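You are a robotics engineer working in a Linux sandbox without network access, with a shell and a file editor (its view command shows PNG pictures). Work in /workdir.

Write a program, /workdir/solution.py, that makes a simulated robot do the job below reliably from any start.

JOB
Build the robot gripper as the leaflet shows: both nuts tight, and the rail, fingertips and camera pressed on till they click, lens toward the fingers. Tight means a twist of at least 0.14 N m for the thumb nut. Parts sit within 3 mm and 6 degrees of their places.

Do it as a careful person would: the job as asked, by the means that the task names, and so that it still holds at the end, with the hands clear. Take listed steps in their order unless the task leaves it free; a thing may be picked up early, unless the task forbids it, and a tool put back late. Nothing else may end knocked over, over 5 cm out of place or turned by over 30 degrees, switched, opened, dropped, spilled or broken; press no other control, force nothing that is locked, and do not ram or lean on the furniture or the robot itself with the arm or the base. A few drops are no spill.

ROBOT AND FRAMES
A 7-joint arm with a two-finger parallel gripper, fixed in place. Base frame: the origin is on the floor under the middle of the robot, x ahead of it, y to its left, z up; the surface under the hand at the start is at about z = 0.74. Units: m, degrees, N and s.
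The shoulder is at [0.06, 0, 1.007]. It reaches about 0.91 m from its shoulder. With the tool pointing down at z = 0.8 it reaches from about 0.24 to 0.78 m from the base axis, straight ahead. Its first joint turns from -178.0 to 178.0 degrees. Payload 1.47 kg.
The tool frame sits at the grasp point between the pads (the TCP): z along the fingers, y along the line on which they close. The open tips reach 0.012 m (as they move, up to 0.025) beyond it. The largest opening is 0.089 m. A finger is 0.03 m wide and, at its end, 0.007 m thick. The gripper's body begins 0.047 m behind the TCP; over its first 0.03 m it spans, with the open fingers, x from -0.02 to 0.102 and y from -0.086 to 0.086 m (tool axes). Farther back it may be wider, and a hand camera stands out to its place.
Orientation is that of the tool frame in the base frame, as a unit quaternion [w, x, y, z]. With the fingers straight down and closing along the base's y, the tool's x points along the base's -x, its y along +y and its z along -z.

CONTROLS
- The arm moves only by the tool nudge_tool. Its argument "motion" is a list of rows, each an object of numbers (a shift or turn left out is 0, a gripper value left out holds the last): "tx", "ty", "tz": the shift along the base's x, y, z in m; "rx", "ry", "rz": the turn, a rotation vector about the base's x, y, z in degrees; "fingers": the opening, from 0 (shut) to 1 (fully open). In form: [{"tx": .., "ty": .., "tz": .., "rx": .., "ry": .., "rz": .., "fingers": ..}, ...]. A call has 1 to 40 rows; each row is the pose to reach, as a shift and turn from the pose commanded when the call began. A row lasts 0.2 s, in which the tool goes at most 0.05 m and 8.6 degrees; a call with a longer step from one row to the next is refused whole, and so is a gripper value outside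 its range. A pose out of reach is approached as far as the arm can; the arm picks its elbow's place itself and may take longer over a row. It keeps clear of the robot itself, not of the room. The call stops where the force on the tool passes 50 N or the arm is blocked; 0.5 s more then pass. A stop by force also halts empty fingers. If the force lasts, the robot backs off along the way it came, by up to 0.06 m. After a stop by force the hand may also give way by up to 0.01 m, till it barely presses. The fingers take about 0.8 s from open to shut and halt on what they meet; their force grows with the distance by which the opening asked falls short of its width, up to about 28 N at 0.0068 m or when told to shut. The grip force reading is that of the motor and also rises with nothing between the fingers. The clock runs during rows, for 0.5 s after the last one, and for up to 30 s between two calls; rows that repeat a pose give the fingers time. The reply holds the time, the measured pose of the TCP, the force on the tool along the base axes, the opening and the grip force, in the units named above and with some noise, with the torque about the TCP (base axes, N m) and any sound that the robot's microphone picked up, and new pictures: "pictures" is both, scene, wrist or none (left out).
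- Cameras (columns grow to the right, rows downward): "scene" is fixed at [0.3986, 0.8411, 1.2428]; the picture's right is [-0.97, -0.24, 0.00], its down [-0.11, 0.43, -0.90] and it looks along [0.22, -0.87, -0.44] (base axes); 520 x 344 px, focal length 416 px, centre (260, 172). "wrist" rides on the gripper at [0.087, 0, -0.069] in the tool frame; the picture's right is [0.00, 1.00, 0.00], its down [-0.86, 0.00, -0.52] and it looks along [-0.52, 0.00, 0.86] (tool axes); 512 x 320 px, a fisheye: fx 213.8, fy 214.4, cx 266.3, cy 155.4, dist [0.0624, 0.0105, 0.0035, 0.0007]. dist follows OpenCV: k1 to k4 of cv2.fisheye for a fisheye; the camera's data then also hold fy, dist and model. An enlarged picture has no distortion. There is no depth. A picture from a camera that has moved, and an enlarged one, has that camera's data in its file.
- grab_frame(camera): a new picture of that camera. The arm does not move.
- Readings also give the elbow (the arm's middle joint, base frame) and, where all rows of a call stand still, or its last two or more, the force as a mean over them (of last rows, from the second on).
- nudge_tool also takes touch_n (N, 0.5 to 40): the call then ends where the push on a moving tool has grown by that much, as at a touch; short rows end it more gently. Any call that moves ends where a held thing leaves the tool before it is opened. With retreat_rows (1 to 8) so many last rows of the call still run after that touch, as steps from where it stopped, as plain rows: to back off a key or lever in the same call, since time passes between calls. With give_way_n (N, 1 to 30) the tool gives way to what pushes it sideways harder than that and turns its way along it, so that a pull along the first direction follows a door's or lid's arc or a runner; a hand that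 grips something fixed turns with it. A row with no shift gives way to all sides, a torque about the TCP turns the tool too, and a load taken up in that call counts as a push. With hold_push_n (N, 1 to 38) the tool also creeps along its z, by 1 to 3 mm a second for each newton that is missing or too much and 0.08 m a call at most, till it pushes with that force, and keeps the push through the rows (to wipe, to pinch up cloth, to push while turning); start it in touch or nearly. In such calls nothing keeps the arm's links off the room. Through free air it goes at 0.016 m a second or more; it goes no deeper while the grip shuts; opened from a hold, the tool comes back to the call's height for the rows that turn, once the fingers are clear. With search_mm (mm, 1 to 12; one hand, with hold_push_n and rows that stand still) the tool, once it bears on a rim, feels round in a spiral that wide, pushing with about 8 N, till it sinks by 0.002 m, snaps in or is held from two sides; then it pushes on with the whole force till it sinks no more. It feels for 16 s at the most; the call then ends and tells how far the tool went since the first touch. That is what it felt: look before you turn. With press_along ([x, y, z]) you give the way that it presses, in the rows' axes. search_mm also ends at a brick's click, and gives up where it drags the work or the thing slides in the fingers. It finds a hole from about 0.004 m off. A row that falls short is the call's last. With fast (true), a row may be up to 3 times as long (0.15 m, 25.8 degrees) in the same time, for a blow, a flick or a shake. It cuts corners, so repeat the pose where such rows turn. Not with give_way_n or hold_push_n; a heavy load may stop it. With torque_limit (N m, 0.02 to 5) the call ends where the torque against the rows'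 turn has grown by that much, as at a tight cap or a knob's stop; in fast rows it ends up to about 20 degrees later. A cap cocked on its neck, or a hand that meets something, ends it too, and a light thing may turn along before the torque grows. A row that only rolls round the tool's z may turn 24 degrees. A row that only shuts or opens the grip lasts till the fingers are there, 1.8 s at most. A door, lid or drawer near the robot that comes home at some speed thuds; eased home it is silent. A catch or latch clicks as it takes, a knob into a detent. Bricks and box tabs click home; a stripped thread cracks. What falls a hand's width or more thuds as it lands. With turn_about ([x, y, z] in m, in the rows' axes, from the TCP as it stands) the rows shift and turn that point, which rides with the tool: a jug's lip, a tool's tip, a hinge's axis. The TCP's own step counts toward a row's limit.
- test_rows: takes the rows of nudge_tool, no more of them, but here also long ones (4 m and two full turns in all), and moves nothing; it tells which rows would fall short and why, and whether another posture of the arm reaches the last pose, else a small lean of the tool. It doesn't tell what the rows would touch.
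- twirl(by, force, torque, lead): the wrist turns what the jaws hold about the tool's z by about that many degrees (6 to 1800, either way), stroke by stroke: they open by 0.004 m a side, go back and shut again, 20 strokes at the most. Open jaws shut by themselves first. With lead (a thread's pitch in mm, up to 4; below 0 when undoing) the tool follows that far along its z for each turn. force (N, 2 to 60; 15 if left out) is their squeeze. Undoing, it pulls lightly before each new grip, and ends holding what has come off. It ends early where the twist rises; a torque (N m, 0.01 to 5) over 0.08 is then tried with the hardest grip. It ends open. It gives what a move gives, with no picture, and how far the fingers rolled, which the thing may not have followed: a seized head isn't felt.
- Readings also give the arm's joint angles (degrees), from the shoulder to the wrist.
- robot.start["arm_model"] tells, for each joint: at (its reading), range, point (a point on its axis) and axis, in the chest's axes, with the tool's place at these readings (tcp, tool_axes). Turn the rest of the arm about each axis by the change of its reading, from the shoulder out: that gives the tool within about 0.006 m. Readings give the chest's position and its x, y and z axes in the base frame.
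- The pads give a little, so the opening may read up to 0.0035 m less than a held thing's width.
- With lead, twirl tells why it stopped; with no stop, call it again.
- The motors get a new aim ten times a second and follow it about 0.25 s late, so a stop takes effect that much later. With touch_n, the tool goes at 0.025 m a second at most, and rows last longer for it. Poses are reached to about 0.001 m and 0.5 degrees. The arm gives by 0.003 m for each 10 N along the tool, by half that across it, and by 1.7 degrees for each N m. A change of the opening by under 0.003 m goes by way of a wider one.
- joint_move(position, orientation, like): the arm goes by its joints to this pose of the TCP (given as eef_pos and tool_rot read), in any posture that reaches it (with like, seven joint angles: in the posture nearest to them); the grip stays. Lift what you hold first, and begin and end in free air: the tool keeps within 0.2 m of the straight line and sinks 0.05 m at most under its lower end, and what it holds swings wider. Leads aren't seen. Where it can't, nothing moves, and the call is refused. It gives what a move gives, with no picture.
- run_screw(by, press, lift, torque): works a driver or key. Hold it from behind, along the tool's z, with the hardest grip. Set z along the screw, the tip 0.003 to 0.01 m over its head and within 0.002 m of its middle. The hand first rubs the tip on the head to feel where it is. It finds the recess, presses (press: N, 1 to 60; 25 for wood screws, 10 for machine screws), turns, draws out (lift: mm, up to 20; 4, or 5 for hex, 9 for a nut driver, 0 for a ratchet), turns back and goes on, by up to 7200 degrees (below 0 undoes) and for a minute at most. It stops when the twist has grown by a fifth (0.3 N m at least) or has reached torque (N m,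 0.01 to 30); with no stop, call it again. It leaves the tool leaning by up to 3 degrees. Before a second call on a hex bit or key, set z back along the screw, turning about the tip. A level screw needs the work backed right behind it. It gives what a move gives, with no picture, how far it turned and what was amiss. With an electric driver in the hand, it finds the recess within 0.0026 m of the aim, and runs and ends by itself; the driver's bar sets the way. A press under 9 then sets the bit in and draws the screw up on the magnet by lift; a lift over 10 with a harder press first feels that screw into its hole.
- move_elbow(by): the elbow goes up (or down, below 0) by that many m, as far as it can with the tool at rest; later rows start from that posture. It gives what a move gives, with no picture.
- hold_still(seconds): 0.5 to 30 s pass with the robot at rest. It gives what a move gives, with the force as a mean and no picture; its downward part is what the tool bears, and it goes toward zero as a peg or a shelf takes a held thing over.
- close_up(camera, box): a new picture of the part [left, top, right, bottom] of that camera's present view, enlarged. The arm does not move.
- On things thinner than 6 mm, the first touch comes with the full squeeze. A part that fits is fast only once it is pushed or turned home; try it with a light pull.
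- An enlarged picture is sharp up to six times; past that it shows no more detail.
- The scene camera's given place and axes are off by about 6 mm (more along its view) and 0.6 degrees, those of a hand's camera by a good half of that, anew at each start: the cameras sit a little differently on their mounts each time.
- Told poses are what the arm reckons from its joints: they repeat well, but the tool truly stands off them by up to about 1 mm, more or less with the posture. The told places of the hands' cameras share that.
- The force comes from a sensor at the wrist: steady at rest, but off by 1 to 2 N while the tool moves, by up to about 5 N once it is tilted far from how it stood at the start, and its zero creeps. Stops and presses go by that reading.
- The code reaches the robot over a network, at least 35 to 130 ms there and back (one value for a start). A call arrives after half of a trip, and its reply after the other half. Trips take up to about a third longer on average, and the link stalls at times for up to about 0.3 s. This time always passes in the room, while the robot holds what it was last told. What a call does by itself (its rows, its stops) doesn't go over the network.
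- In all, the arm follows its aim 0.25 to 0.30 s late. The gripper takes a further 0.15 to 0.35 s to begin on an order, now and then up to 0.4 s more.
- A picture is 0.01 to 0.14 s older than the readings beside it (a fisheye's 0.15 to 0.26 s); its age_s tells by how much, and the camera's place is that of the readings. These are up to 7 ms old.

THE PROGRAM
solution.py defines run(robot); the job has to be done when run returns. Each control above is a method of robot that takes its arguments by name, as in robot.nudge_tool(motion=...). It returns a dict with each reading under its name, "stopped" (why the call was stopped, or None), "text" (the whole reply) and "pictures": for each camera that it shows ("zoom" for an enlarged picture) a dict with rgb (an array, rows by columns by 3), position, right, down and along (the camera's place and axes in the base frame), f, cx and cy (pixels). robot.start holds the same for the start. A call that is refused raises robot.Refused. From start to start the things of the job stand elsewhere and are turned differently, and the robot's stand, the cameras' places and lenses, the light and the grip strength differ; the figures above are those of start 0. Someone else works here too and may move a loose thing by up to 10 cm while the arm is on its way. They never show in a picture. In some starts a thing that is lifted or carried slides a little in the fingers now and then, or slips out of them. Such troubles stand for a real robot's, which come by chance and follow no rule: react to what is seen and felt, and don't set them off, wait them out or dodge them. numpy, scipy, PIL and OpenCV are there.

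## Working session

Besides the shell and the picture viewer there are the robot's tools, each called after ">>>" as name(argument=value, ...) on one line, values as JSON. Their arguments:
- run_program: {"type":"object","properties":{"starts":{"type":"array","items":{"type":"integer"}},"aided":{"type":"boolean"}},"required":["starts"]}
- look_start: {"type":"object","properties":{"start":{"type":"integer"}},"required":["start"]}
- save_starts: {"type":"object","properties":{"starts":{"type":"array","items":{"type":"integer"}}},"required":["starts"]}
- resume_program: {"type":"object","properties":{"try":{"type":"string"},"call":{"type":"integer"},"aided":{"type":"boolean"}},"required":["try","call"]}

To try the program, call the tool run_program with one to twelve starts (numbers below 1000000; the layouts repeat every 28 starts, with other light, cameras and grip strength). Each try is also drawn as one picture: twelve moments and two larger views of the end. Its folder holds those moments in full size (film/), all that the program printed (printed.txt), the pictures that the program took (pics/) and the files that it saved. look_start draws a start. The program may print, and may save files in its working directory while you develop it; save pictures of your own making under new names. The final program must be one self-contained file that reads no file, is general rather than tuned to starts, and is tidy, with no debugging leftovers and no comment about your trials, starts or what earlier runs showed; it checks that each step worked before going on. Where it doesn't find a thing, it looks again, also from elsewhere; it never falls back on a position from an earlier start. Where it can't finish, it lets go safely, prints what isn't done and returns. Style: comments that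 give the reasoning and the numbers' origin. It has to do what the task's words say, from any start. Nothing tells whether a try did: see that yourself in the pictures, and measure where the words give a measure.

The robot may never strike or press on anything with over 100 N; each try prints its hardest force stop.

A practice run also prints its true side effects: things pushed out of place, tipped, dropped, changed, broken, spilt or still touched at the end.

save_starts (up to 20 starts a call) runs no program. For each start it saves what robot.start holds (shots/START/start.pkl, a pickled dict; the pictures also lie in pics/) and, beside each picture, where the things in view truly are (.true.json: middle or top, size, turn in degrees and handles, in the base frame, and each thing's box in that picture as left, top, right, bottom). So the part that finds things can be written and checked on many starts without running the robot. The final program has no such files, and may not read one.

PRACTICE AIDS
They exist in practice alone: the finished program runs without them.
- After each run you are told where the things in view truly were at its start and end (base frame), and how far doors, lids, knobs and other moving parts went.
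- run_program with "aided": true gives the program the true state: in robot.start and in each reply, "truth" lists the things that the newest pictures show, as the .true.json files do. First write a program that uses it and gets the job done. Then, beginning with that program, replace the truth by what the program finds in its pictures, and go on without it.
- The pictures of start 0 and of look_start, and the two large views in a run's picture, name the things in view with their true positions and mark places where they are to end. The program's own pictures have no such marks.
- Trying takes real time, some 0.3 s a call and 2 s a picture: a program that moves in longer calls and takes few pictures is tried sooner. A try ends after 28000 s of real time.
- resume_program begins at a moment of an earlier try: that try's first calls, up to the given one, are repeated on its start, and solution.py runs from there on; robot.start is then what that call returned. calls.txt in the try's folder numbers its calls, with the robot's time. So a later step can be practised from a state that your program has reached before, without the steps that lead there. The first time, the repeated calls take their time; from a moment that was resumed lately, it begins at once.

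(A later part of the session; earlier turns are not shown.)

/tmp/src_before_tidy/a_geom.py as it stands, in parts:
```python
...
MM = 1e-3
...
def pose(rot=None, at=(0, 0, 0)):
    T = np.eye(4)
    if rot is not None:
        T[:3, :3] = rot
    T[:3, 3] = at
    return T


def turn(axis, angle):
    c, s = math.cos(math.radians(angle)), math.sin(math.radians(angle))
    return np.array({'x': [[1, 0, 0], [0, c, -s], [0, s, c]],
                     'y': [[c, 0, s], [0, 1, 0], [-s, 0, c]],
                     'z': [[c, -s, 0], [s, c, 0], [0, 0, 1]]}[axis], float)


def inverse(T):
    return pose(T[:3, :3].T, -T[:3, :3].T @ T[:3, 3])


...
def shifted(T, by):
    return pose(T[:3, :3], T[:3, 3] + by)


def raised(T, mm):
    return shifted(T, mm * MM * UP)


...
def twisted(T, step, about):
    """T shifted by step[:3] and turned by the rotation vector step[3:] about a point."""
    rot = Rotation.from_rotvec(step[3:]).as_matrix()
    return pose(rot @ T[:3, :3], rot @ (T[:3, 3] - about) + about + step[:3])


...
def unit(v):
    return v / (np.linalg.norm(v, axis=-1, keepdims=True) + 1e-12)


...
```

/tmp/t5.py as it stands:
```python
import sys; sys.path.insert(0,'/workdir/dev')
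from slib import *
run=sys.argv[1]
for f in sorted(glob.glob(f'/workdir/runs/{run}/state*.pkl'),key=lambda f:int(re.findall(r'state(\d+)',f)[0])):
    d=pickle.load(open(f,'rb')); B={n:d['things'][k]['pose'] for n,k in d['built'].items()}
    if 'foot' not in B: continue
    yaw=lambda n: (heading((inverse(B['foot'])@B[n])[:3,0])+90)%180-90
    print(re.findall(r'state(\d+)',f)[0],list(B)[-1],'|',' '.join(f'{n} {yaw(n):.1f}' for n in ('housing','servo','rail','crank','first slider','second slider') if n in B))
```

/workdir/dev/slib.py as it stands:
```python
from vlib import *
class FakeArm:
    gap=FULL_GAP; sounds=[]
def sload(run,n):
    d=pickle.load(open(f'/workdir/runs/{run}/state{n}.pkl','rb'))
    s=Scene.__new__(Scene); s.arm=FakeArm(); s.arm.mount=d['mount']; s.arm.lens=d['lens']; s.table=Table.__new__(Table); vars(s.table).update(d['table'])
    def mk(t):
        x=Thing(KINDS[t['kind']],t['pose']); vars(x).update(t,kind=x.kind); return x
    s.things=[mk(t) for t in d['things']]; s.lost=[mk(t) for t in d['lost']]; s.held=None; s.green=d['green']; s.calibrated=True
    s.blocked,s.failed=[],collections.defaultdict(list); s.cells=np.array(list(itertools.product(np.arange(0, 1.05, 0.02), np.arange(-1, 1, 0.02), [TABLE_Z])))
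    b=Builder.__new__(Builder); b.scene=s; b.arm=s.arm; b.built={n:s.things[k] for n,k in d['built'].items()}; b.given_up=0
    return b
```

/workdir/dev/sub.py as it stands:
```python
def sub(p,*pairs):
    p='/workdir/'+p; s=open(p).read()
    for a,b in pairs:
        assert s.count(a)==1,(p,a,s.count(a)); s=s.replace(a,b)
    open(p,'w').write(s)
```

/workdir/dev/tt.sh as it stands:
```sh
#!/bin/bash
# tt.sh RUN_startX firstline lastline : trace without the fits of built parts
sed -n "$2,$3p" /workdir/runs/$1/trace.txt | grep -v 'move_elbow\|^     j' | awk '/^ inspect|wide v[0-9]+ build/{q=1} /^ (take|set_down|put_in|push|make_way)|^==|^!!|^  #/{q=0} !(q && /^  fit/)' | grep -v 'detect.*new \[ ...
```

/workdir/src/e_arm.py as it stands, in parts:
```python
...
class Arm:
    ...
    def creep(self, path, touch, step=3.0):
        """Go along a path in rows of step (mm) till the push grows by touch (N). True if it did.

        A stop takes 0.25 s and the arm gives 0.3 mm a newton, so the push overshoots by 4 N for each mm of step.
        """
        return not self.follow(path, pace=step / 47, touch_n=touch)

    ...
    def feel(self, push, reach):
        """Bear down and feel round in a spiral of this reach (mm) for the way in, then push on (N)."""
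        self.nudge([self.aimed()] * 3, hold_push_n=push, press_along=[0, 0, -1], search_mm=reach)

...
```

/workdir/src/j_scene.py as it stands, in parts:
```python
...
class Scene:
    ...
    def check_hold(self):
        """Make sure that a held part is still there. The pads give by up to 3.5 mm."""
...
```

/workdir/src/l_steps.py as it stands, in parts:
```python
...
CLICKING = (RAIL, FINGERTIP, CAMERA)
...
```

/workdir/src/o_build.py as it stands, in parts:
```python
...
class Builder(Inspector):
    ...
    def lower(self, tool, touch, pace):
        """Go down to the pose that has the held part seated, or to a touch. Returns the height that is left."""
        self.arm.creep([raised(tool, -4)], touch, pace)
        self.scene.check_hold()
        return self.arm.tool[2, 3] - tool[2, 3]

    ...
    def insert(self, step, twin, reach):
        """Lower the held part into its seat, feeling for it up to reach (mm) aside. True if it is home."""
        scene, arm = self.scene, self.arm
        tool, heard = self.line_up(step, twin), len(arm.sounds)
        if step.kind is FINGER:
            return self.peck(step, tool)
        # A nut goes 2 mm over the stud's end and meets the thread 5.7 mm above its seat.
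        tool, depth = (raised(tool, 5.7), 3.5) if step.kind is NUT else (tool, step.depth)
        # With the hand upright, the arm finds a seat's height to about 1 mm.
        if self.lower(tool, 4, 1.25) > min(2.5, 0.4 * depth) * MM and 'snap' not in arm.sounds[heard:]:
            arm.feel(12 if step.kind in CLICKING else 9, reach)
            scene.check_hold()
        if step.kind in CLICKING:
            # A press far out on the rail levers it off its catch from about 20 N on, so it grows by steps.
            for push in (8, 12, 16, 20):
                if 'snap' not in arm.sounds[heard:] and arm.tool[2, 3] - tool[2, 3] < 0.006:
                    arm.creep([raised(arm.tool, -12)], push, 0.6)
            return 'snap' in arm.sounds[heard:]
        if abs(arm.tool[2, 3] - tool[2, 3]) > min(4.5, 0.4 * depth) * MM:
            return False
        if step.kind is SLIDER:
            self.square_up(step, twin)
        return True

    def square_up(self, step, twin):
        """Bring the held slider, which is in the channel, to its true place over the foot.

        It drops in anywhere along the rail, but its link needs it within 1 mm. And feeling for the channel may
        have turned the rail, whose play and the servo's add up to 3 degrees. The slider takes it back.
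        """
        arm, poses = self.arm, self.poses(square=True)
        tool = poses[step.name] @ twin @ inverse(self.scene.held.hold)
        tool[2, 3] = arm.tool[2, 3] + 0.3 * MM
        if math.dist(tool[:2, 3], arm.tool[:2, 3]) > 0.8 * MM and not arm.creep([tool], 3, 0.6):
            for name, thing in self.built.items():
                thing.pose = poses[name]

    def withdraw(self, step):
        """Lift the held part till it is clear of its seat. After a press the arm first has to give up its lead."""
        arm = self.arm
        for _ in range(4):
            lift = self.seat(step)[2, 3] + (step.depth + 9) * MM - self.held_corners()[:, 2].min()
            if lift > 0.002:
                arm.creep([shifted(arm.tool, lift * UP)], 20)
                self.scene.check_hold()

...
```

```bash
cd /workdir && python /tmp/t5.py 024_start110 | cut -c1-170 | tail -12; grep -n '^==\|^!!' runs/024_start110/trace.txt | sed -n 8,14p; cat dev/trace.py | head -120
```

```text
169 first link | housing -1.6 servo -3.2 rail -3.6 crank -1.4 first slider -2.7 second slider -3.6
182 second link | housing -1.3 servo -3.1 rail -3.6 crank -1.6 first slider -2.7 second slider -3.4
195 second link | housing -1.3 servo -3.1 rail -3.6 crank -1.6 first slider -2.7 second slider -3.4
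209 first finger | housing -0.4 servo -2.9 rail -3.5 crank -1.0 first slider -3.7 second slider -3.6
219 first finger | housing -0.4 servo -2.9 rail -3.5 crank -1.0 first slider -3.7 second slider -3.6
232 first finger | housing -0.4 servo -2.9 rail -3.5 crank -1.0 first slider -3.7 second slider -3.6
246 second finger | housing -0.3 servo -2.4 rail -3.6 crank -1.4 first slider -3.7 second slider -3.0
260 first fingertip | housing -0.3 servo -2.5 rail -3.5 crank -3.6 first slider -3.5 second slider -2.5
275 second fingertip | housing -0.7 servo -3.6 rail -3.5 crank -2.2 first slider -3.7 second slider -2.9
288 second fingertip | housing -0.7 servo -3.6 rail -3.5 crank -2.2 first slider -3.7 second slider -2.9
303 post | housing -0.5 servo -3.4 rail -3.3 crank -2.1 first slider -3.6 second slider -2.9
319 camera | housing 0.0 servo -2.3 rail -3.1 crank -1.0 first slider -2.3 second slider -3.2
249:== second slider  try 0 (call 123) cpu 34
263:== second slider  try 1 (call 133) cpu 36
310:== first link  try 0 (call 146) cpu 38
336:== second link  try 0 (call 159) cpu 39
350:== second link  try 1 (call 169) cpu 39
389:== first finger  try 0 (call 182) cpu 41
410:== first finger  try 1 (call 195) cpu 42


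# ======================= dev tracing (never in the final file) =======================
import pickle, os, json, time, traceback, copyreg, sys
_log = open('trace.txt', 'w', buffering=1)
def say(*a): print(*a, file=_log)
np.set_printoptions(precision=2, suppress=True, linewidth=200)
_calls = [0]; _pics = [0]
class Traced:
    def __init__(self, robot): self._r = robot; self.start = robot.start; self.Refused = robot.Refused; self._last = robot.start
    def __getattr__(self, name):
        f = getattr(self._r, name)
        def call(**kw):
            try: r = f(**kw)
            except Exception as e: say('REFUSED', name, e); raise
            _calls[0] += 1
            if name in ('close_up', 'grab_frame', 'test_rows'):
                if r.get('heard'): say('  #%d picture heard %s' % (_calls[0], r['heard']))
                return r
            m = kw.get('motion'); o = {k: v for k, v in kw.items() if k != 'motion'}
            what = name if not m else '%dr d%s%s' % (len(m), np.round([m[-1].get(k, 0) * 1e3 for k in ('tx', 'ty', 'tz')], 1), ' f%.2f' % m[-1]['fingers'] if 'fingers' in m[-1] else '')
            extra = {k: v for k, v in r.items() if k not in ('t', 'eef_pos', 'tool_rot', 'ft_force', 'ft_torque', 'finger_gap', 'grip_force', 'joint angles', 'elbow', 'chest position', 'chest axes', 'text', 'pictures', 'stopped', 'truth', 'mean force', 'mean torque') and not k.startswith(('joints allow', 'stopped in') + ('out of',) * (name == 'move_elbow'))}
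            say('  #%d t%.0f %s %s -> went%s z%.1f F%s gap%.1f%s%s' % (_calls[0], r['t'], what, ' '.join('%s=%s' % kv for kv in o.items() if kv[0] != 'press_along'), np.round((np.array(r['eef_pos']) - self._last['eef_pos']) * 1e3, 1), r['eef_pos'][2] * 1e3,
                np.round(r['ft_force'], 1), r['finger_gap'] * 1e3, ' STOP ' + str(r['stopped']).split(';')[0].replace('stopped in ','').replace('the force on the tool changed by as much as was asked','touch') if r['stopped'] else '', ' ' + str(extra) if extra else ''))
            if name in ('twirl', 'joint_move') or abs(r['joint angles'][4]) > 90 or r['joint angles'][5] < 10: say('     j', r['joint angles'], r['ft_torque'])
            self._last = r
            return r
        return call
_zoom = Arm.zoom
_current = [None]
def _flush():
    v = _current[0]
    if v is not None: cv2.imwrite('v%03d.jpg' % v.number, v.drawn, [cv2.IMWRITE_JPEG_QUALITY, 88])
def zoom(self, box):
    _flush()
    class R:
        def close_up(s, **kw):
            s.r = robot.close_up(**kw); return s.r
    robot, r = self.robot, R(); self.robot = r
    try: v = _zoom(self, box)
    finally: self.robot = robot
    pic = r.r['pictures']['zoom']; _pics[0] += 1; v.number = _pics[0]
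    v.drawn = (255 * (pic['rgb'][:, :, ::-1] / 255.) ** .7).astype(np.uint8).copy()
    cv2.putText(v.drawn, '%d %s' % (v.number, _stage[0]), (4, 16), 0, .55, (0, 255, 255), 2)
    b = _builder[0]
    pickle.dump(dict(pic=pic, tcp=self.tool[:3, 3].copy(), mount=self.mount, gap=self.gap, stage=_stage[0], state=_state(b)), open('v%03d.pkl' % v.number, 'wb'))
    _current[0] = v
    return v
Arm.zoom = zoom
_stage = ['survey']; _builder = [None]; _quiet = [0]
def _logged(f, tag):
    def g(views, group, frame, doubt, *rest):
        _quiet[0] += 1
        try: r = f(views, group, frame, doubt, *rest)
        finally: _quiet[0] -= 1
        if not _quiet[0] and len(views) == 1 and hasattr(views[0], 'drawn') and isinstance(group[0][0], Kind):
            v = views[0]; D = inverse(frame) @ r.motion @ frame
            say('  %s v%d %s: share %.2f n%d d%s r%s' % (tag, v.number, group[0][0].name if len(group) == 1 else 'build', r.share, r.borne, np.round(D[:3, 3] * 1e3, 1), np.round(np.degrees(rotvec(D[:3, :3])), 1)))
            pts = apply(r.motion, seen_edges(v, group, r.motion, rest[-1])[0])
            for u in v.project(pts): cv2.circle(v.drawn, tuple((u * 16).astype(int)), 12, ((255, 0, 255) if tag == 'fit' else (255, 255, 0)) if len(group) == 1 else (0, 255, 0), -1, cv2.LINE_AA, 4)
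        return r
    return g
fit = _logged(fit, 'fit'); wide_fit = _logged(wide_fit, 'wide')
def _hush(owner, name):
    f = getattr(owner, name) if owner else globals()[name]
    def g(*a, **k):
        _quiet[0] += 1
        try: return f(*a, **k)
        finally: _quiet[0] -= 1
    setattr(owner, name, g) if owner else globals().__setitem__(name, g)
_hush(Scene, 'detect'); _hush(None, 'fallen_pose'); _hush(None, 'merit')
def _state(b):
    s = b.scene
    return dict(things=[dict(vars(t), kind=t.kind.name) for t in s.things], held=s.things.index(s.held) if s.held in s.things else None,
                built={n: s.things.index(t) for n, t in b.built.items()}, table=vars(s.table), green=s.green, mount=b.arm.mount,
                lost=[dict(vars(t), kind=t.kind.name) for t in s.lost], sounds=list(b.arm.sounds), failed={k.name: v for k, v in s.failed.items()})
def _announce(name):
    f = getattr(Builder, name)
    def g(self, *a, **k):
        what = ' '.join(x.name if isinstance(x, Step) else x.kind.name if isinstance(x, Thing) else
                        '%s cost%.1f w%.0f lean%.0f tcp%s' % (x.thing.kind.name, x.cost, x.width * 1e3, lean_of(x.tool), inverse(x.hold)[:3, 3] * 1e3) if isinstance(x, Move) else '%s lean%.0f pull%s' % (x.thing.kind.name, lean_of(x.tool), x.way * 1e3) if isinstance(x, Push) else (x[0] if len(x) == 1 else 'all') if isinstance(x, list) else '' for x in a)
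        if name == 'advance':
            say('== %s try %d (call %d) cpu %.0f' % (what, a[1], _calls[0], time.process_time())); pickle.dump(dict(_state(self), lens=self.arm.lens), open('state%d.pkl' % _calls[0], 'wb'))
        else: say(' ' + name, what)
        _stage[0] = name + ' ' + what[:24]
        return f(self, *a, **k)
    setattr(Builder, name, g)
for _n in ('advance', 'take', 'set_down', 'put_in', 'push', 'make_way', 'put_aside', 'inspect', 'peck', 'finish'): _announce(_n)
_init = Builder.__init__
def _binit(self, robot):
    _builder[0] = self
    if RESUME:
        d = pickle.load(open(RESUME, 'rb')); _calls[0] = int(RESUME.split('state')[-1][:-4])
        self.robot = robot; robot.start = dict(robot.start, pictures=dict(wrist=d['lens']))
        _T = Table.__init__; Table.__init__ = lambda t, p: vars(t).update(d['table'])
        _init(self, robot); s = self.scene
        kinds = {k.name: k for k in [*KIT, LEAFLET]}
        for t in d['things']:
            th = Thing(kinds[t['kind']], t['pose']); vars(th).update(t, kind=th.kind); s.things.append(th)
        self.built = {n: s.things[k] for n, k in d['built'].items()}
        s.green, s.calibrated, self.arm.mount = d['green'], True, d['mount']
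        s.survey = lambda: None; s.held = None if d['held'] is None else s.things[d['held']]
        for t in d.get('lost', []):
            th = Thing(kinds[t['kind']], t['pose']); vars(th).update(t, kind=th.kind); s.lost.append(th)
        self.arm.sounds = d.get('sounds', ['snap'] * sum(t.kind in CLICKING for t in self.built.values()))
        s.failed.update({kinds[k]: v for k, v in d.get('failed', {}).items()})
    else: _init(self, robot)
Builder.__init__ = _binit
_print = print
def print(*a, **k):
    _print(*a, **k)
    if 'file' not in k:
        say('!!', *a, '(call %d)' % _calls[0]); b = _builder[0]
        if sys.exc_info()[0] and not issubclass(sys.exc_info()[0], Trouble): say(traceback.format_exc())
        if b: pickle.dump(dict(_state(b), lens=b.arm.lens), open('state%d.pkl' % _calls[0], 'wb'))
_run = run
def run(robot):
    try: _run(Traced(robot))
    except BaseException: say(traceback.format_exc()); raise
    finally: _flush()
```

```bash
cd /workdir && python /tmp/t5.py 024_start110 | cut -c1-170 | sed -n 5,12p; W=200 dev/tt.sh 024_start110 212 310 | grep -v 'wide\|fit ' | cut -c1-190; cat mk.sh
```

```text
81 servo | housing -0.4 servo -0.4
95 rail | housing -0.4 servo -0.9 rail -1.0
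108 crank | housing -0.4 servo -0.8 rail -1.0 crank -0.6
123 first slider | housing -1.4 servo -2.5 rail -3.1 crank -1.0 first slider -1.7
133 first slider | housing -1.4 servo -2.5 rail -3.1 crank -1.0 first slider -1.7
146 second slider | housing -1.6 servo -3.2 rail -3.6 crank -1.7 first slider -1.7 second slider -3.6
159 first link | housing -1.6 servo -3.2 rail -3.6 crank -1.4 first slider -2.7 second slider -3.6
169 first link | housing -1.6 servo -3.2 rail -3.6 crank -1.4 first slider -2.7 second slider -3.6
 #117 t512 2r d[0.1 1 -4] -> went[0.2 1.4 -4.1] z851.3 F[0.3 0.2 -0.2] gap29.9
 #118 t515 12r d[0 0 -14.9] touch_n=4 -> went[0.1 -0.4 -5.3] z846.0 F[0.4 -0.2 0] gap29.9 STOP row 9: touch
 #119 t520 3r d[0 0 0] push=9 search_mm=3 -> went[-3.4 -0.2 -5.8] z840.2 F[1.2 0 0.5] gap29.9 STOP row 3: SANK {'since': [-0.0033, 0.0002, -0.0056]}
 #120 t521 2r d[0 0.6 0.3] touch_n=3 -> went[0 0 0] z840.2 F[0.5 0.4 0.4] gap29.9
 #121 t522 1r d[0 0 0] f0.44 -> went[0 0.1 -0.1] z840.1 F[0.1 0.1 -0.2] gap39.3
 #122 t523 3r d[-0.1 -0.1 34.8] -> went[0.6 0.1 35.9] z876.0 F[0.2 -0.1 -0.4] gap39.3
 inspect first slider
== second slider try 0 (call 123) cpu 34
 take slider cost6.2 w30 lean15 tcp[3.44 0 38.34]
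 #124 t527 7r d[17.8 -163.3 -43.9] f0.44 -> went[17.4 -163.6 -44.9] z831.1 F[0.3 -0.2 -0.3] gap39.3
 #126 t531 14r d[1.5 -14.2 -53] touch_n=4 -> went[1.9 -13.2 -53.2] z777.9 F[0.5 0 0] gap39.3
 #127 t532 1r d[0 0 0] f0.00 -> went[-0.1 -0.3 0.4] z778.3 F[0.1 -0.1 0.4] gap29.9
 set_down 
 #128 t536 17r d[-156.1 254.1 24.1] -> went[-156.3 254 24.2] z802.5 F[0.4 0.4 -0.5] gap29.9
 #130 t540 13r d[0.7 0 -20.8] touch_n=3 -> went[1 -0.1 -20.9] z781.6 F[0.1 0 -0.5] gap29.9
 #131 t543 31r d[-0.1 0 -18] touch_n=2 -> went[0.3 0 -2.9] z778.7 F[0.6 0 0.3] gap29.9 STOP row 10: touch
 #132 t544 1r d[0 0 0] f0.44 -> went[0 0 0] z778.7 F[0.5 0 0] gap39.3
 #133 t545 3r d[-8.5 0.3 34] -> went[-9.2 0.1 33.9] z812.6 F[0.2 -0.3 -0.2] gap39.3
== second slider try 1 (call 133) cpu 36
 take slider cost-0.2 w30 lean0 tcp[10 0 38.57]
 #134 t548 5r d[14.3 -0.2 20.9] f0.44 -> went[13.8 0.1 20.6] z833.2 F[0.4 0 -0.3] gap39.3
 #136 t552 14r d[0.9 -0.1 -54.9] touch_n=4 -> went[1.6 -0.2 -54.7] z778.5 F[0.3 -0.1 0] gap39.3
 #137 t553 1r d[0 0 0] f0.00 -> went[-0.3 0.2 -0.2] z778.3 F[0.1 0 -0.3] gap29.9
 put_in second slider 
 #138 t557 17r d[138.3 64.1 94.3] -> went[138.7 64.2 94.1] z872.4 F[0.4 0 -0.7] gap29.9
 #140 t559 2r d[0.6 3 -18.2] -> went[0.3 2.9 -18.1] z854.3 F[0.4 0 -0.8] gap29.9
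 #142 t561 2r d[-0.3 -1.1 -4.2] -> went[-0.1 -1.8 -4] z850.3 F[0.8 -0.1 -0.6] gap29.9
 #143 t564 12r d[0 0.2 -15] touch_n=4 -> went[0.1 0.7 -9.6] z840.7 F[0.3 -0.4 0.5] gap29.9 STOP row 11: touch
 #144 t565 1r d[0 0 0] f0.44 -> went[-0.1 -0.1 0] z840.7 F[0.6 -0.3 -0.4] gap39.3
 #145 t566 3r d[-0.4 0.4 35] -> went[-0.1 0.3 35.8] z876.5 F[0.2 0 -0.4] gap39.3
 inspect second slider
== first link try 0 (call 146) cpu 38
#!/bin/bash
# mk.sh [RESUME state path] [UNTIL] [extra dev file]: traced dev build.   ./mk.sh final : the plain program
cd /workdir
if [ "$1" = final ]; then cat src/*.py > solution.py
else (cat src/*.py; echo "RESUME='${1:+/workdir/$1}'; UNTIL=${2:-99}"; [ -n "$3" ] && cat dev/$3; cat dev/trace.py) > solution.py; fi
python -m py_compile solution.py && rm -rf __pycache__
```

```bash
cd /workdir/dev && python - <<'E'
from sub import sub
sub('src/o_build.py',
("""        if self.lower(tool, 4, 1.25) > min(2.5, 0.4 * depth) * MM and 'snap' not in arm.sounds[heard:]:
            arm.feel(12 if step.kind in CLICKING else 9, reach)
            scene.check_hold()
""","""        home = min(2.5, 0.4 * depth) * MM
        if self.lower(tool, 4, 1.25) > home and 'snap' not in arm.sounds[heard:]:
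            # A part may only have rubbed on the rim. A spiral would then go on down in the seat and drag the work.
            if step.kind in CLICKING or self.lower(tool, 6, 0.6) > home:
                arm.feel(12 if step.kind in CLICKING else 9, reach)
                scene.check_hold()
"""),
('''        It drops in anywhere along the rail, but its link needs it within 1 mm. And feeling for the channel may
        have turned the rail, whose play and the servo's add up to 3 degrees. The slider takes it back.
        """
        arm, poses = self.arm, self.poses(square=True)
        tool = poses[step.name] @ twin @ inverse(self.scene.held.hold)
        tool[2, 3] = arm.tool[2, 3] + 0.3 * MM
        if math.dist(tool[:2, 3], arm.tool[:2, 3]) > 0.8 * MM and not arm.creep([tool], 3, 0.6):
            for name, thing in self.built.items():
                thing.pose = poses[name]
''','''        It drops in anywhere along the rail, but its link needs it within 1 mm. And feeling for the channel may
        have turned the rail, whose play and the servo's add up to 3 degrees. The slider takes it back.
        """
        arm, poses, grasp = self.arm, self.poses(square=True), twin @ inverse(self.scene.held.hold)
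        seat, square = self.seat(step), poses[step.name] @ grasp
        inward = ((seat @ grasp)[:3, 3] - arm.tool[:3, 3]) @ seat[:3, 0]
        if abs(inward) > 0.6 * MM:
            arm.creep([raised(shifted(arm.tool, inward * seat[:3, 0]), 0.3)], 3, 0.6)
        aside = (square[:3, 3] - arm.tool[:3, 3]) @ seat[:3, 1]
        if abs(aside) > 2 * MM:
            about = pose(turn('z', np.degrees(aside / step.seat[0, 3] * np.sign(step.seat[0, 3]))))
            if not arm.creep([pose(about[:3, :3] @ arm.tool[:3, :3], arm.tool[:3, 3] + aside * seat[:3, 1])], 8, 0.6):
                for name, thing in self.built.items():
                    thing.pose = poses[name]
'''))
E
cd .. && sed -n 1,75p src/a_geom.py | grep -n "^def \|^[A-Z]" ; grep -n "^def twisted" -A8 src/a_geom.py; grep -n "^def turn" -A4 src/a_geom.py; grep -n "^def shifted" -A8 src/a_geom.py
```

```text
13:MM = 1e-3
14:UP = np.array([0.0, 0.0, 1.0])
21:def pose(rot=None, at=(0, 0, 0)):
29:def turn(axis, angle):
36:def inverse(T):
40:def apply(T, points):
44:def shifted(T, by):
48:def raised(T, mm):
52:def rotvec(rot):
56:def twisted(T, step, about):
62:def angle_between(A, B):
67:def heading(vector):
71:def unit(v):
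56:def twisted(T, step, about):
57-    """T shifted by step[:3] and turned by the rotation vector step[3:] about a point."""
58-    rot = Rotation.from_rotvec(step[3:]).as_matrix()
59-    return pose(rot @ T[:3, :3], rot @ (T[:3, 3] - about) + about + step[:3])
60-
61-
62-def angle_between(A, B):
63-    cosine = (np.trace(A[:3, :3].T @ B[:3, :3]) - 1) / 2
64-    return math.degrees(math.acos(min(1.0, max(-1.0, cosine))))
29:def turn(axis, angle):
30-    c, s = math.cos(math.radians(angle)), math.sin(math.radians(angle))
31-    return np.array({'x': [[1, 0, 0], [0, c, -s], [0, s, c]],
32-                     'y': [[c, 0, s], [0, 1, 0], [-s, 0, c]],
33-                     'z': [[c, -s, 0], [s, c, 0], [0, 0, 1]]}[axis], float)
44:def shifted(T, by):
45-    return pose(T[:3, :3], T[:3, 3] + by)
46-
47-
48-def raised(T, mm):
49-    return shifted(T, mm * MM * UP)
50-
51-
52-def rotvec(rot):
```

```bash
cd /workdir/dev && python - <<'E'
import re
p='/workdir/src/o_build.py'; s=open(p).read()
a=s.index("        arm, poses, grasp = self.arm, self.poses(square=True)"); b=s.index("    def withdraw")
s=s[:a]+'''        arm, hold, seat, poses = self.arm, self.scene.held.hold, self.seat(step), self.poses(square=True)
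        short = (seat - arm.tool @ hold)[:3, 3] @ seat[:3, 0]
        if abs(short) > 0.6 * MM:
            arm.creep([raised(shifted(arm.tool, short * seat[:3, 0]), 0.3)], 3, 0.6)
        axis = poses['servo'][:3, 3]
        twist = np.cross(*(unit((T[:3, 3] - axis) * (1, 1, 0)) for T in (arm.tool @ hold, poses[step.name])))
        if abs(twist[2]) > math.radians(2) and not arm.creep([twisted(arm.tool, np.r_[0, 0, 0, twist], axis)], 8, 0.6):
            for name, thing in self.built.items():
                thing.pose = poses[name]

'''+s[b:]
s=s.replace("def square_up(self, step, twin):","def square_up(self, step):").replace("self.square_up(step, twin)","self.square_up(step)")
open(p,'w').write(s)
E
cd .. && grep -n "^SLIDER" -A6 src/b_parts.py; awk 'length>120' src/*.py; grep -n UNTIL dev/*.py | head; ./mk.sh runs/024_start110/state133.pkl 10
```

```text
129:SLIDER = Kind('slider', [
130-    Prism(rect(48, 30.1, 2), 0, 9.75, 'white'),
131-    Prism(rect(28, 30.1, 2, (10, 0)), 9.75, 27.75, 'white'),
132-    Prism(rect(14.6, 20.5, 0, (10, 0)), 10, 27.75),
133-    Prism(disc(5, (-16, 8)), 9.75, 20.1, 'pin')],
134-    [Grip('y', (-2, 22), 15, (0, 27.7)), Grip('x', (-4, 24), 13, (11, 27.7), 0.5), Grip('x', 24, 13, (0, 9.7), 0.5),
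135-     Grip('z', (-2, 22), 14, (0, 27.8), 0.5)])
dev/exp2.py:5:    for step in STEPS[:UNTIL]:
dev/exp3.py:5:    for step in STEPS[:UNTIL]:
dev/trace.py:133:if UNTIL < 99: Builder.steps_left = lambda self: [step for step in STEPS[:UNTIL] if step.name not in self.built]
```

>>> resume_program(try="024_start110", call=133)

```text
start 110: the program ran to its end; ended at 668 s after 57 calls; force stops 0; side effects: none; picture: runs/026_start110/film.png
truly, at the start (base frame, m): mounting foot middle [0.625, -0.245, 0.755], turned -90.0 degrees; palm housing middle [0.49, -0.16, 0.758], turned 91.0 degrees; servo motor middle [0.691, -0.114, 0.767], turned 62.0 degrees; servo crank middle [0.613, 0.152, 0.75], turned -58.0 degrees; finger slider middle [0.404, -0.507, 0.754], turned -105.0 degrees; drive link middle [0.673, -0.418, 0.744], turned 148.0 degrees; gripper finger middle [0.744, -0.222, 0.75], turned -29.0 degrees; finger slider middle [0.638, -0.49, 0.754], turned -80.0 degrees; drive link middle [0.636, -0.368, 0.744], turned -9.0 degrees; gripper finger middle [0.46, -0.393, 0.75], turned -172.0 degrees; camera post middle [0.757, -0.508, 0.791], turned -95.0 degrees; thumb nut middle [0.593, 0.03, 0.747], turned 102.0 degrees; thumb nut middle [0.708, 0.018, 0.747], turned -94.0 degrees; slide rail middle [0.776, 0.098, 0.748], turned 9.0 degrees; rubber fingertip middle [0.464, -0.639, 0.756], turned -54.0 degrees; rubber fingertip middle [0.581, -0.472, 0.756], turned 137.0 degrees
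truly, at the end (base frame, m): mounting foot middle [0.625, -0.245, 0.755], turned -90.0 degrees; palm housing middle [0.64, -0.245, 0.774], turned -91.0 degrees; servo motor middle [0.625, -0.245, 0.789], turned 88.0 degrees; servo crank middle [0.625, -0.245, 0.813], turned -91.0 degrees; finger slider middle [0.624, -0.306, 0.816], turned -91.0 degrees; drive link middle [0.637, -0.268, 0.816], turned -104.0 degrees; gripper finger middle [0.744, -0.222, 0.75], turned -29.0 degrees; finger slider middle [0.626, -0.185, 0.816], turned 90.0 degrees; drive link middle [0.613, -0.223, 0.816], turned -104.0 degrees; gripper finger middle [0.46, -0.393, 0.75], turned -172.0 degrees; camera post middle [0.757, -0.508, 0.791], turned -95.0 degrees; thumb nut middle [0.625, -0.183, 0.769], turned -130.0 degrees; slide rail middle [0.625, -0.245, 0.8], turned -91.0 degrees; rubber fingertip middle [0.464, -0.639, 0.756], turned -54.0 degrees; rubber fingertip middle [0.581, -0.472, 0.756], turned 137.0 degrees; wrist camera middle [0.514, -0.344, 0.755], turned -95.0 degrees
The gripper is built.
```

```bash
cd /workdir && python /tmp/t5.py 026_start110 | cut -c1-170; W=200 dev/tt.sh 026_start110 1 60 | grep -v 'wide\|fit ' | cut -c1-190 | head -30; sed -n '/def insert/,/def withdraw/p' src/o_build.py
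```

```text
133 first slider | housing -1.4 servo -2.5 rail -3.1 crank -1.0 first slider -1.7
151 second slider | housing 0.0 servo 0.0 rail 0.0 crank 0.0 first slider 0.0 second slider 0.5
164 first link | housing 0.0 servo 0.0 rail 0.0 crank -0.8 first slider 0.4 second slider 0.5
174 first link | housing 0.0 servo 0.0 rail 0.0 crank -0.8 first slider 0.4 second slider 0.5
190 second link | housing -0.0 servo -0.2 rail -0.5 crank -0.3 first slider -0.1 second slider 0.8
== second slider try 0 (call 133) cpu 0
 take slider cost0.8 w30 lean0 tcp[10 0 38.57]
 #134 t548 5r d[14.9 -0.3 21.2] f0.44 -> went[15.2 -0.3 21.2] z833.6 F[0.1 0 -0.4] gap39.3
 #136 t552 14r d[0.8 -0.3 -55] touch_n=4 -> went[0.5 -0.3 -55.7] z777.9 F[0.1 0 -0.1] gap39.3
 #137 t553 1r d[0 0 0] f0.00 -> went[0.2 -0.3 1.4] z779.3 F[0.3 -0.3 1.4] gap29.9
 put_in second slider 
 #138 t557 17r d[138 65 95.2] -> went[138 65.7 95] z874.3 F[0.3 -0.3 -0.7] gap29.9
 #140 t559 2r d[0.7 2.6 -18.4] -> went[1.1 2.6 -19.4] z854.9 F[0.3 -0.1 -0.7] gap29.9
 #142 t560 1r d[-0.4 -0.5 -4.2] -> went[-0.6 -1 -3.8] z851.1 F[0.4 0.1 -0.1] gap29.9
 #143 t563 12r d[0 0.1 -15] touch_n=4 -> went[-0.2 -0.1 -9.6] z841.5 F[0.2 0 0.1] gap29.9 STOP row 11: touch
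 #144 t571 35r d[-4.3 0.2 0] touch_n=8 -> went[-3.8 -0.1 -0.3] z841.2 F[0.8 -0.3 -0.3] gap29.9 {'heard': 'pop'}
 #145 t572 1r d[0 0 0] f0.44 -> went[0 0 0] z841.2 F[0.5 -0.4 -0.1] gap39.3
 #146 t574 3r d[0.3 0.2 34.8] -> went[-0.4 0.9 35] z876.2 F[0.3 -0.2 -0.3] gap39.3
 inspect second slider
 #147 t580 26r d[-1.4 -141.7 -7.1] f0.00 -> went[-0.8 -141.9 -7.4] z868.8 F[0.4 0 -0.4] gap0.0
 #148 t586 40r d[0 0 -27.7] touch_n=5 -> went[0.7 -0.6 -14.1] z854.7 F[0.5 0 1.3] gap0.0 STOP row 27: touch {'heard': 'snap'}
 #149 t587 3r d[-1 0.4 24.4] -> went[-2.1 0.5 24.8] z879.5 F[0.4 -0.3 -0.5] gap0.0
 #150 t590 12r d[-28.8 131.6 22.8] f1.00 -> went[-28.9 132 22.1] z901.6 F[0.4 -0.4 -0.3] gap88.7
== first link try 0 (call 151) cpu 3
 take link cost2.9 w13 lean10 tcp[4.49 0 29.28]
 #152 t594 9r d[66.5 -228.4 -78.4] f0.25 -> went[66.8 -228.9 -79.1] z822.5 F[0.4 -0.1 -0.1] gap21.9
 #154 t597 14r d[8.3 -4.7 -53.9] touch_n=4 -> went[8.3 -4.3 -53.1] z769.4 F[0 0 0.1] gap21.9
 #155 t599 1r d[0 0 0] f0.00 -> went[-0.2 0 0] z769.4 F[0.2 0.2 0.2] gap12.8
 put_in first link 
 #156 t604 21r d[-32.3 142.9 110] -> went[-32.5 142.5 109.6] z879.0 F[0 -0.1 0] gap12.8
 #158 t605 2r d[-0.8 0.9 -17.8] -> went[-0.2 1.4 -17] z862.0 F[0.2 0.1 -0.4] gap12.8
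    def insert(self, step, twin, reach):
        """Lower the held part into its seat, feeling for it up to reach (mm) aside. True if it is home."""
        scene, arm = self.scene, self.arm
        tool, heard = self.line_up(step, twin), len(arm.sounds)
        if step.kind is FINGER:
            return self.peck(step, tool)
        # A nut goes 2 mm over the stud's end and meets the thread 5.7 mm above its seat.
        tool, depth = (raised(tool, 5.7), 3.5) if step.kind is NUT else (tool, step.depth)
        # With the hand upright, the arm finds a seat's height to about 1 mm.
        home = min(2.5, 0.4 * depth) * MM
        if self.lower(tool, 4, 1.25) > home and 'snap' not in arm.sounds[heard:]:
            # A part may only have rubbed on the rim. A spiral would then go on down in the seat and drag the work.
            if step.kind in CLICKING or self.lower(tool, 6, 0.6) > home:
                arm.feel(12 if step.kind in CLICKING else 9, reach)
                scene.check_hold()
        if step.kind in CLICKING:
            # A press far out on the rail levers it off its catch from about 20 N on, so it grows by steps.
            for push in (8, 12, 16, 20):
                if 'snap' not in arm.sounds[heard:] and arm.tool[2, 3] - tool[2, 3] < 0.006:
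                    arm.creep([raised(arm.tool, -12)], push, 0.6)
            return 'snap' in arm.sounds[heard:]
        if abs(arm.tool[2, 3] - tool[2, 3]) > min(4.5, 0.4 * depth) * MM:
            return False
        if step.kind is SLIDER:
            self.square_up(step)
        return True

    def square_up(self, step):
        """Bring the held slider, which is in the channel, to its true place over the foot.

        It drops in anywhere along the rail, but its link needs it within 1 mm. And feeling for the channel may
        have turned the rail, whose play and the servo's add up to 3 degrees. The slider takes it back.
        """
        arm, hold, seat, poses = self.arm, self.scene.held.hold, self.seat(step), self.poses(square=True)
        short = (seat - arm.tool @ hold)[:3, 3] @ seat[:3, 0]
        if abs(short) > 0.6 * MM:
            arm.creep([raised(shifted(arm.tool, short * seat[:3, 0]), 0.3)], 3, 0.6)
        axis = poses['servo'][:3, 3]
        twist = np.cross(*(unit((T[:3, 3] - axis) * (1, 1, 0)) for T in (arm.tool @ hold, poses[step.name])))
        if abs(twist[2]) > math.radians(2) and not arm.creep([twisted(arm.tool, np.r_[0, 0, 0, twist], axis)], 8, 0.6):
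            for name, thing in self.built.items():
                thing.pose = poses[name]

    def withdraw(self, step):
```

```bash
cd /workdir && ./mk.sh
```

```text
(no output)
```

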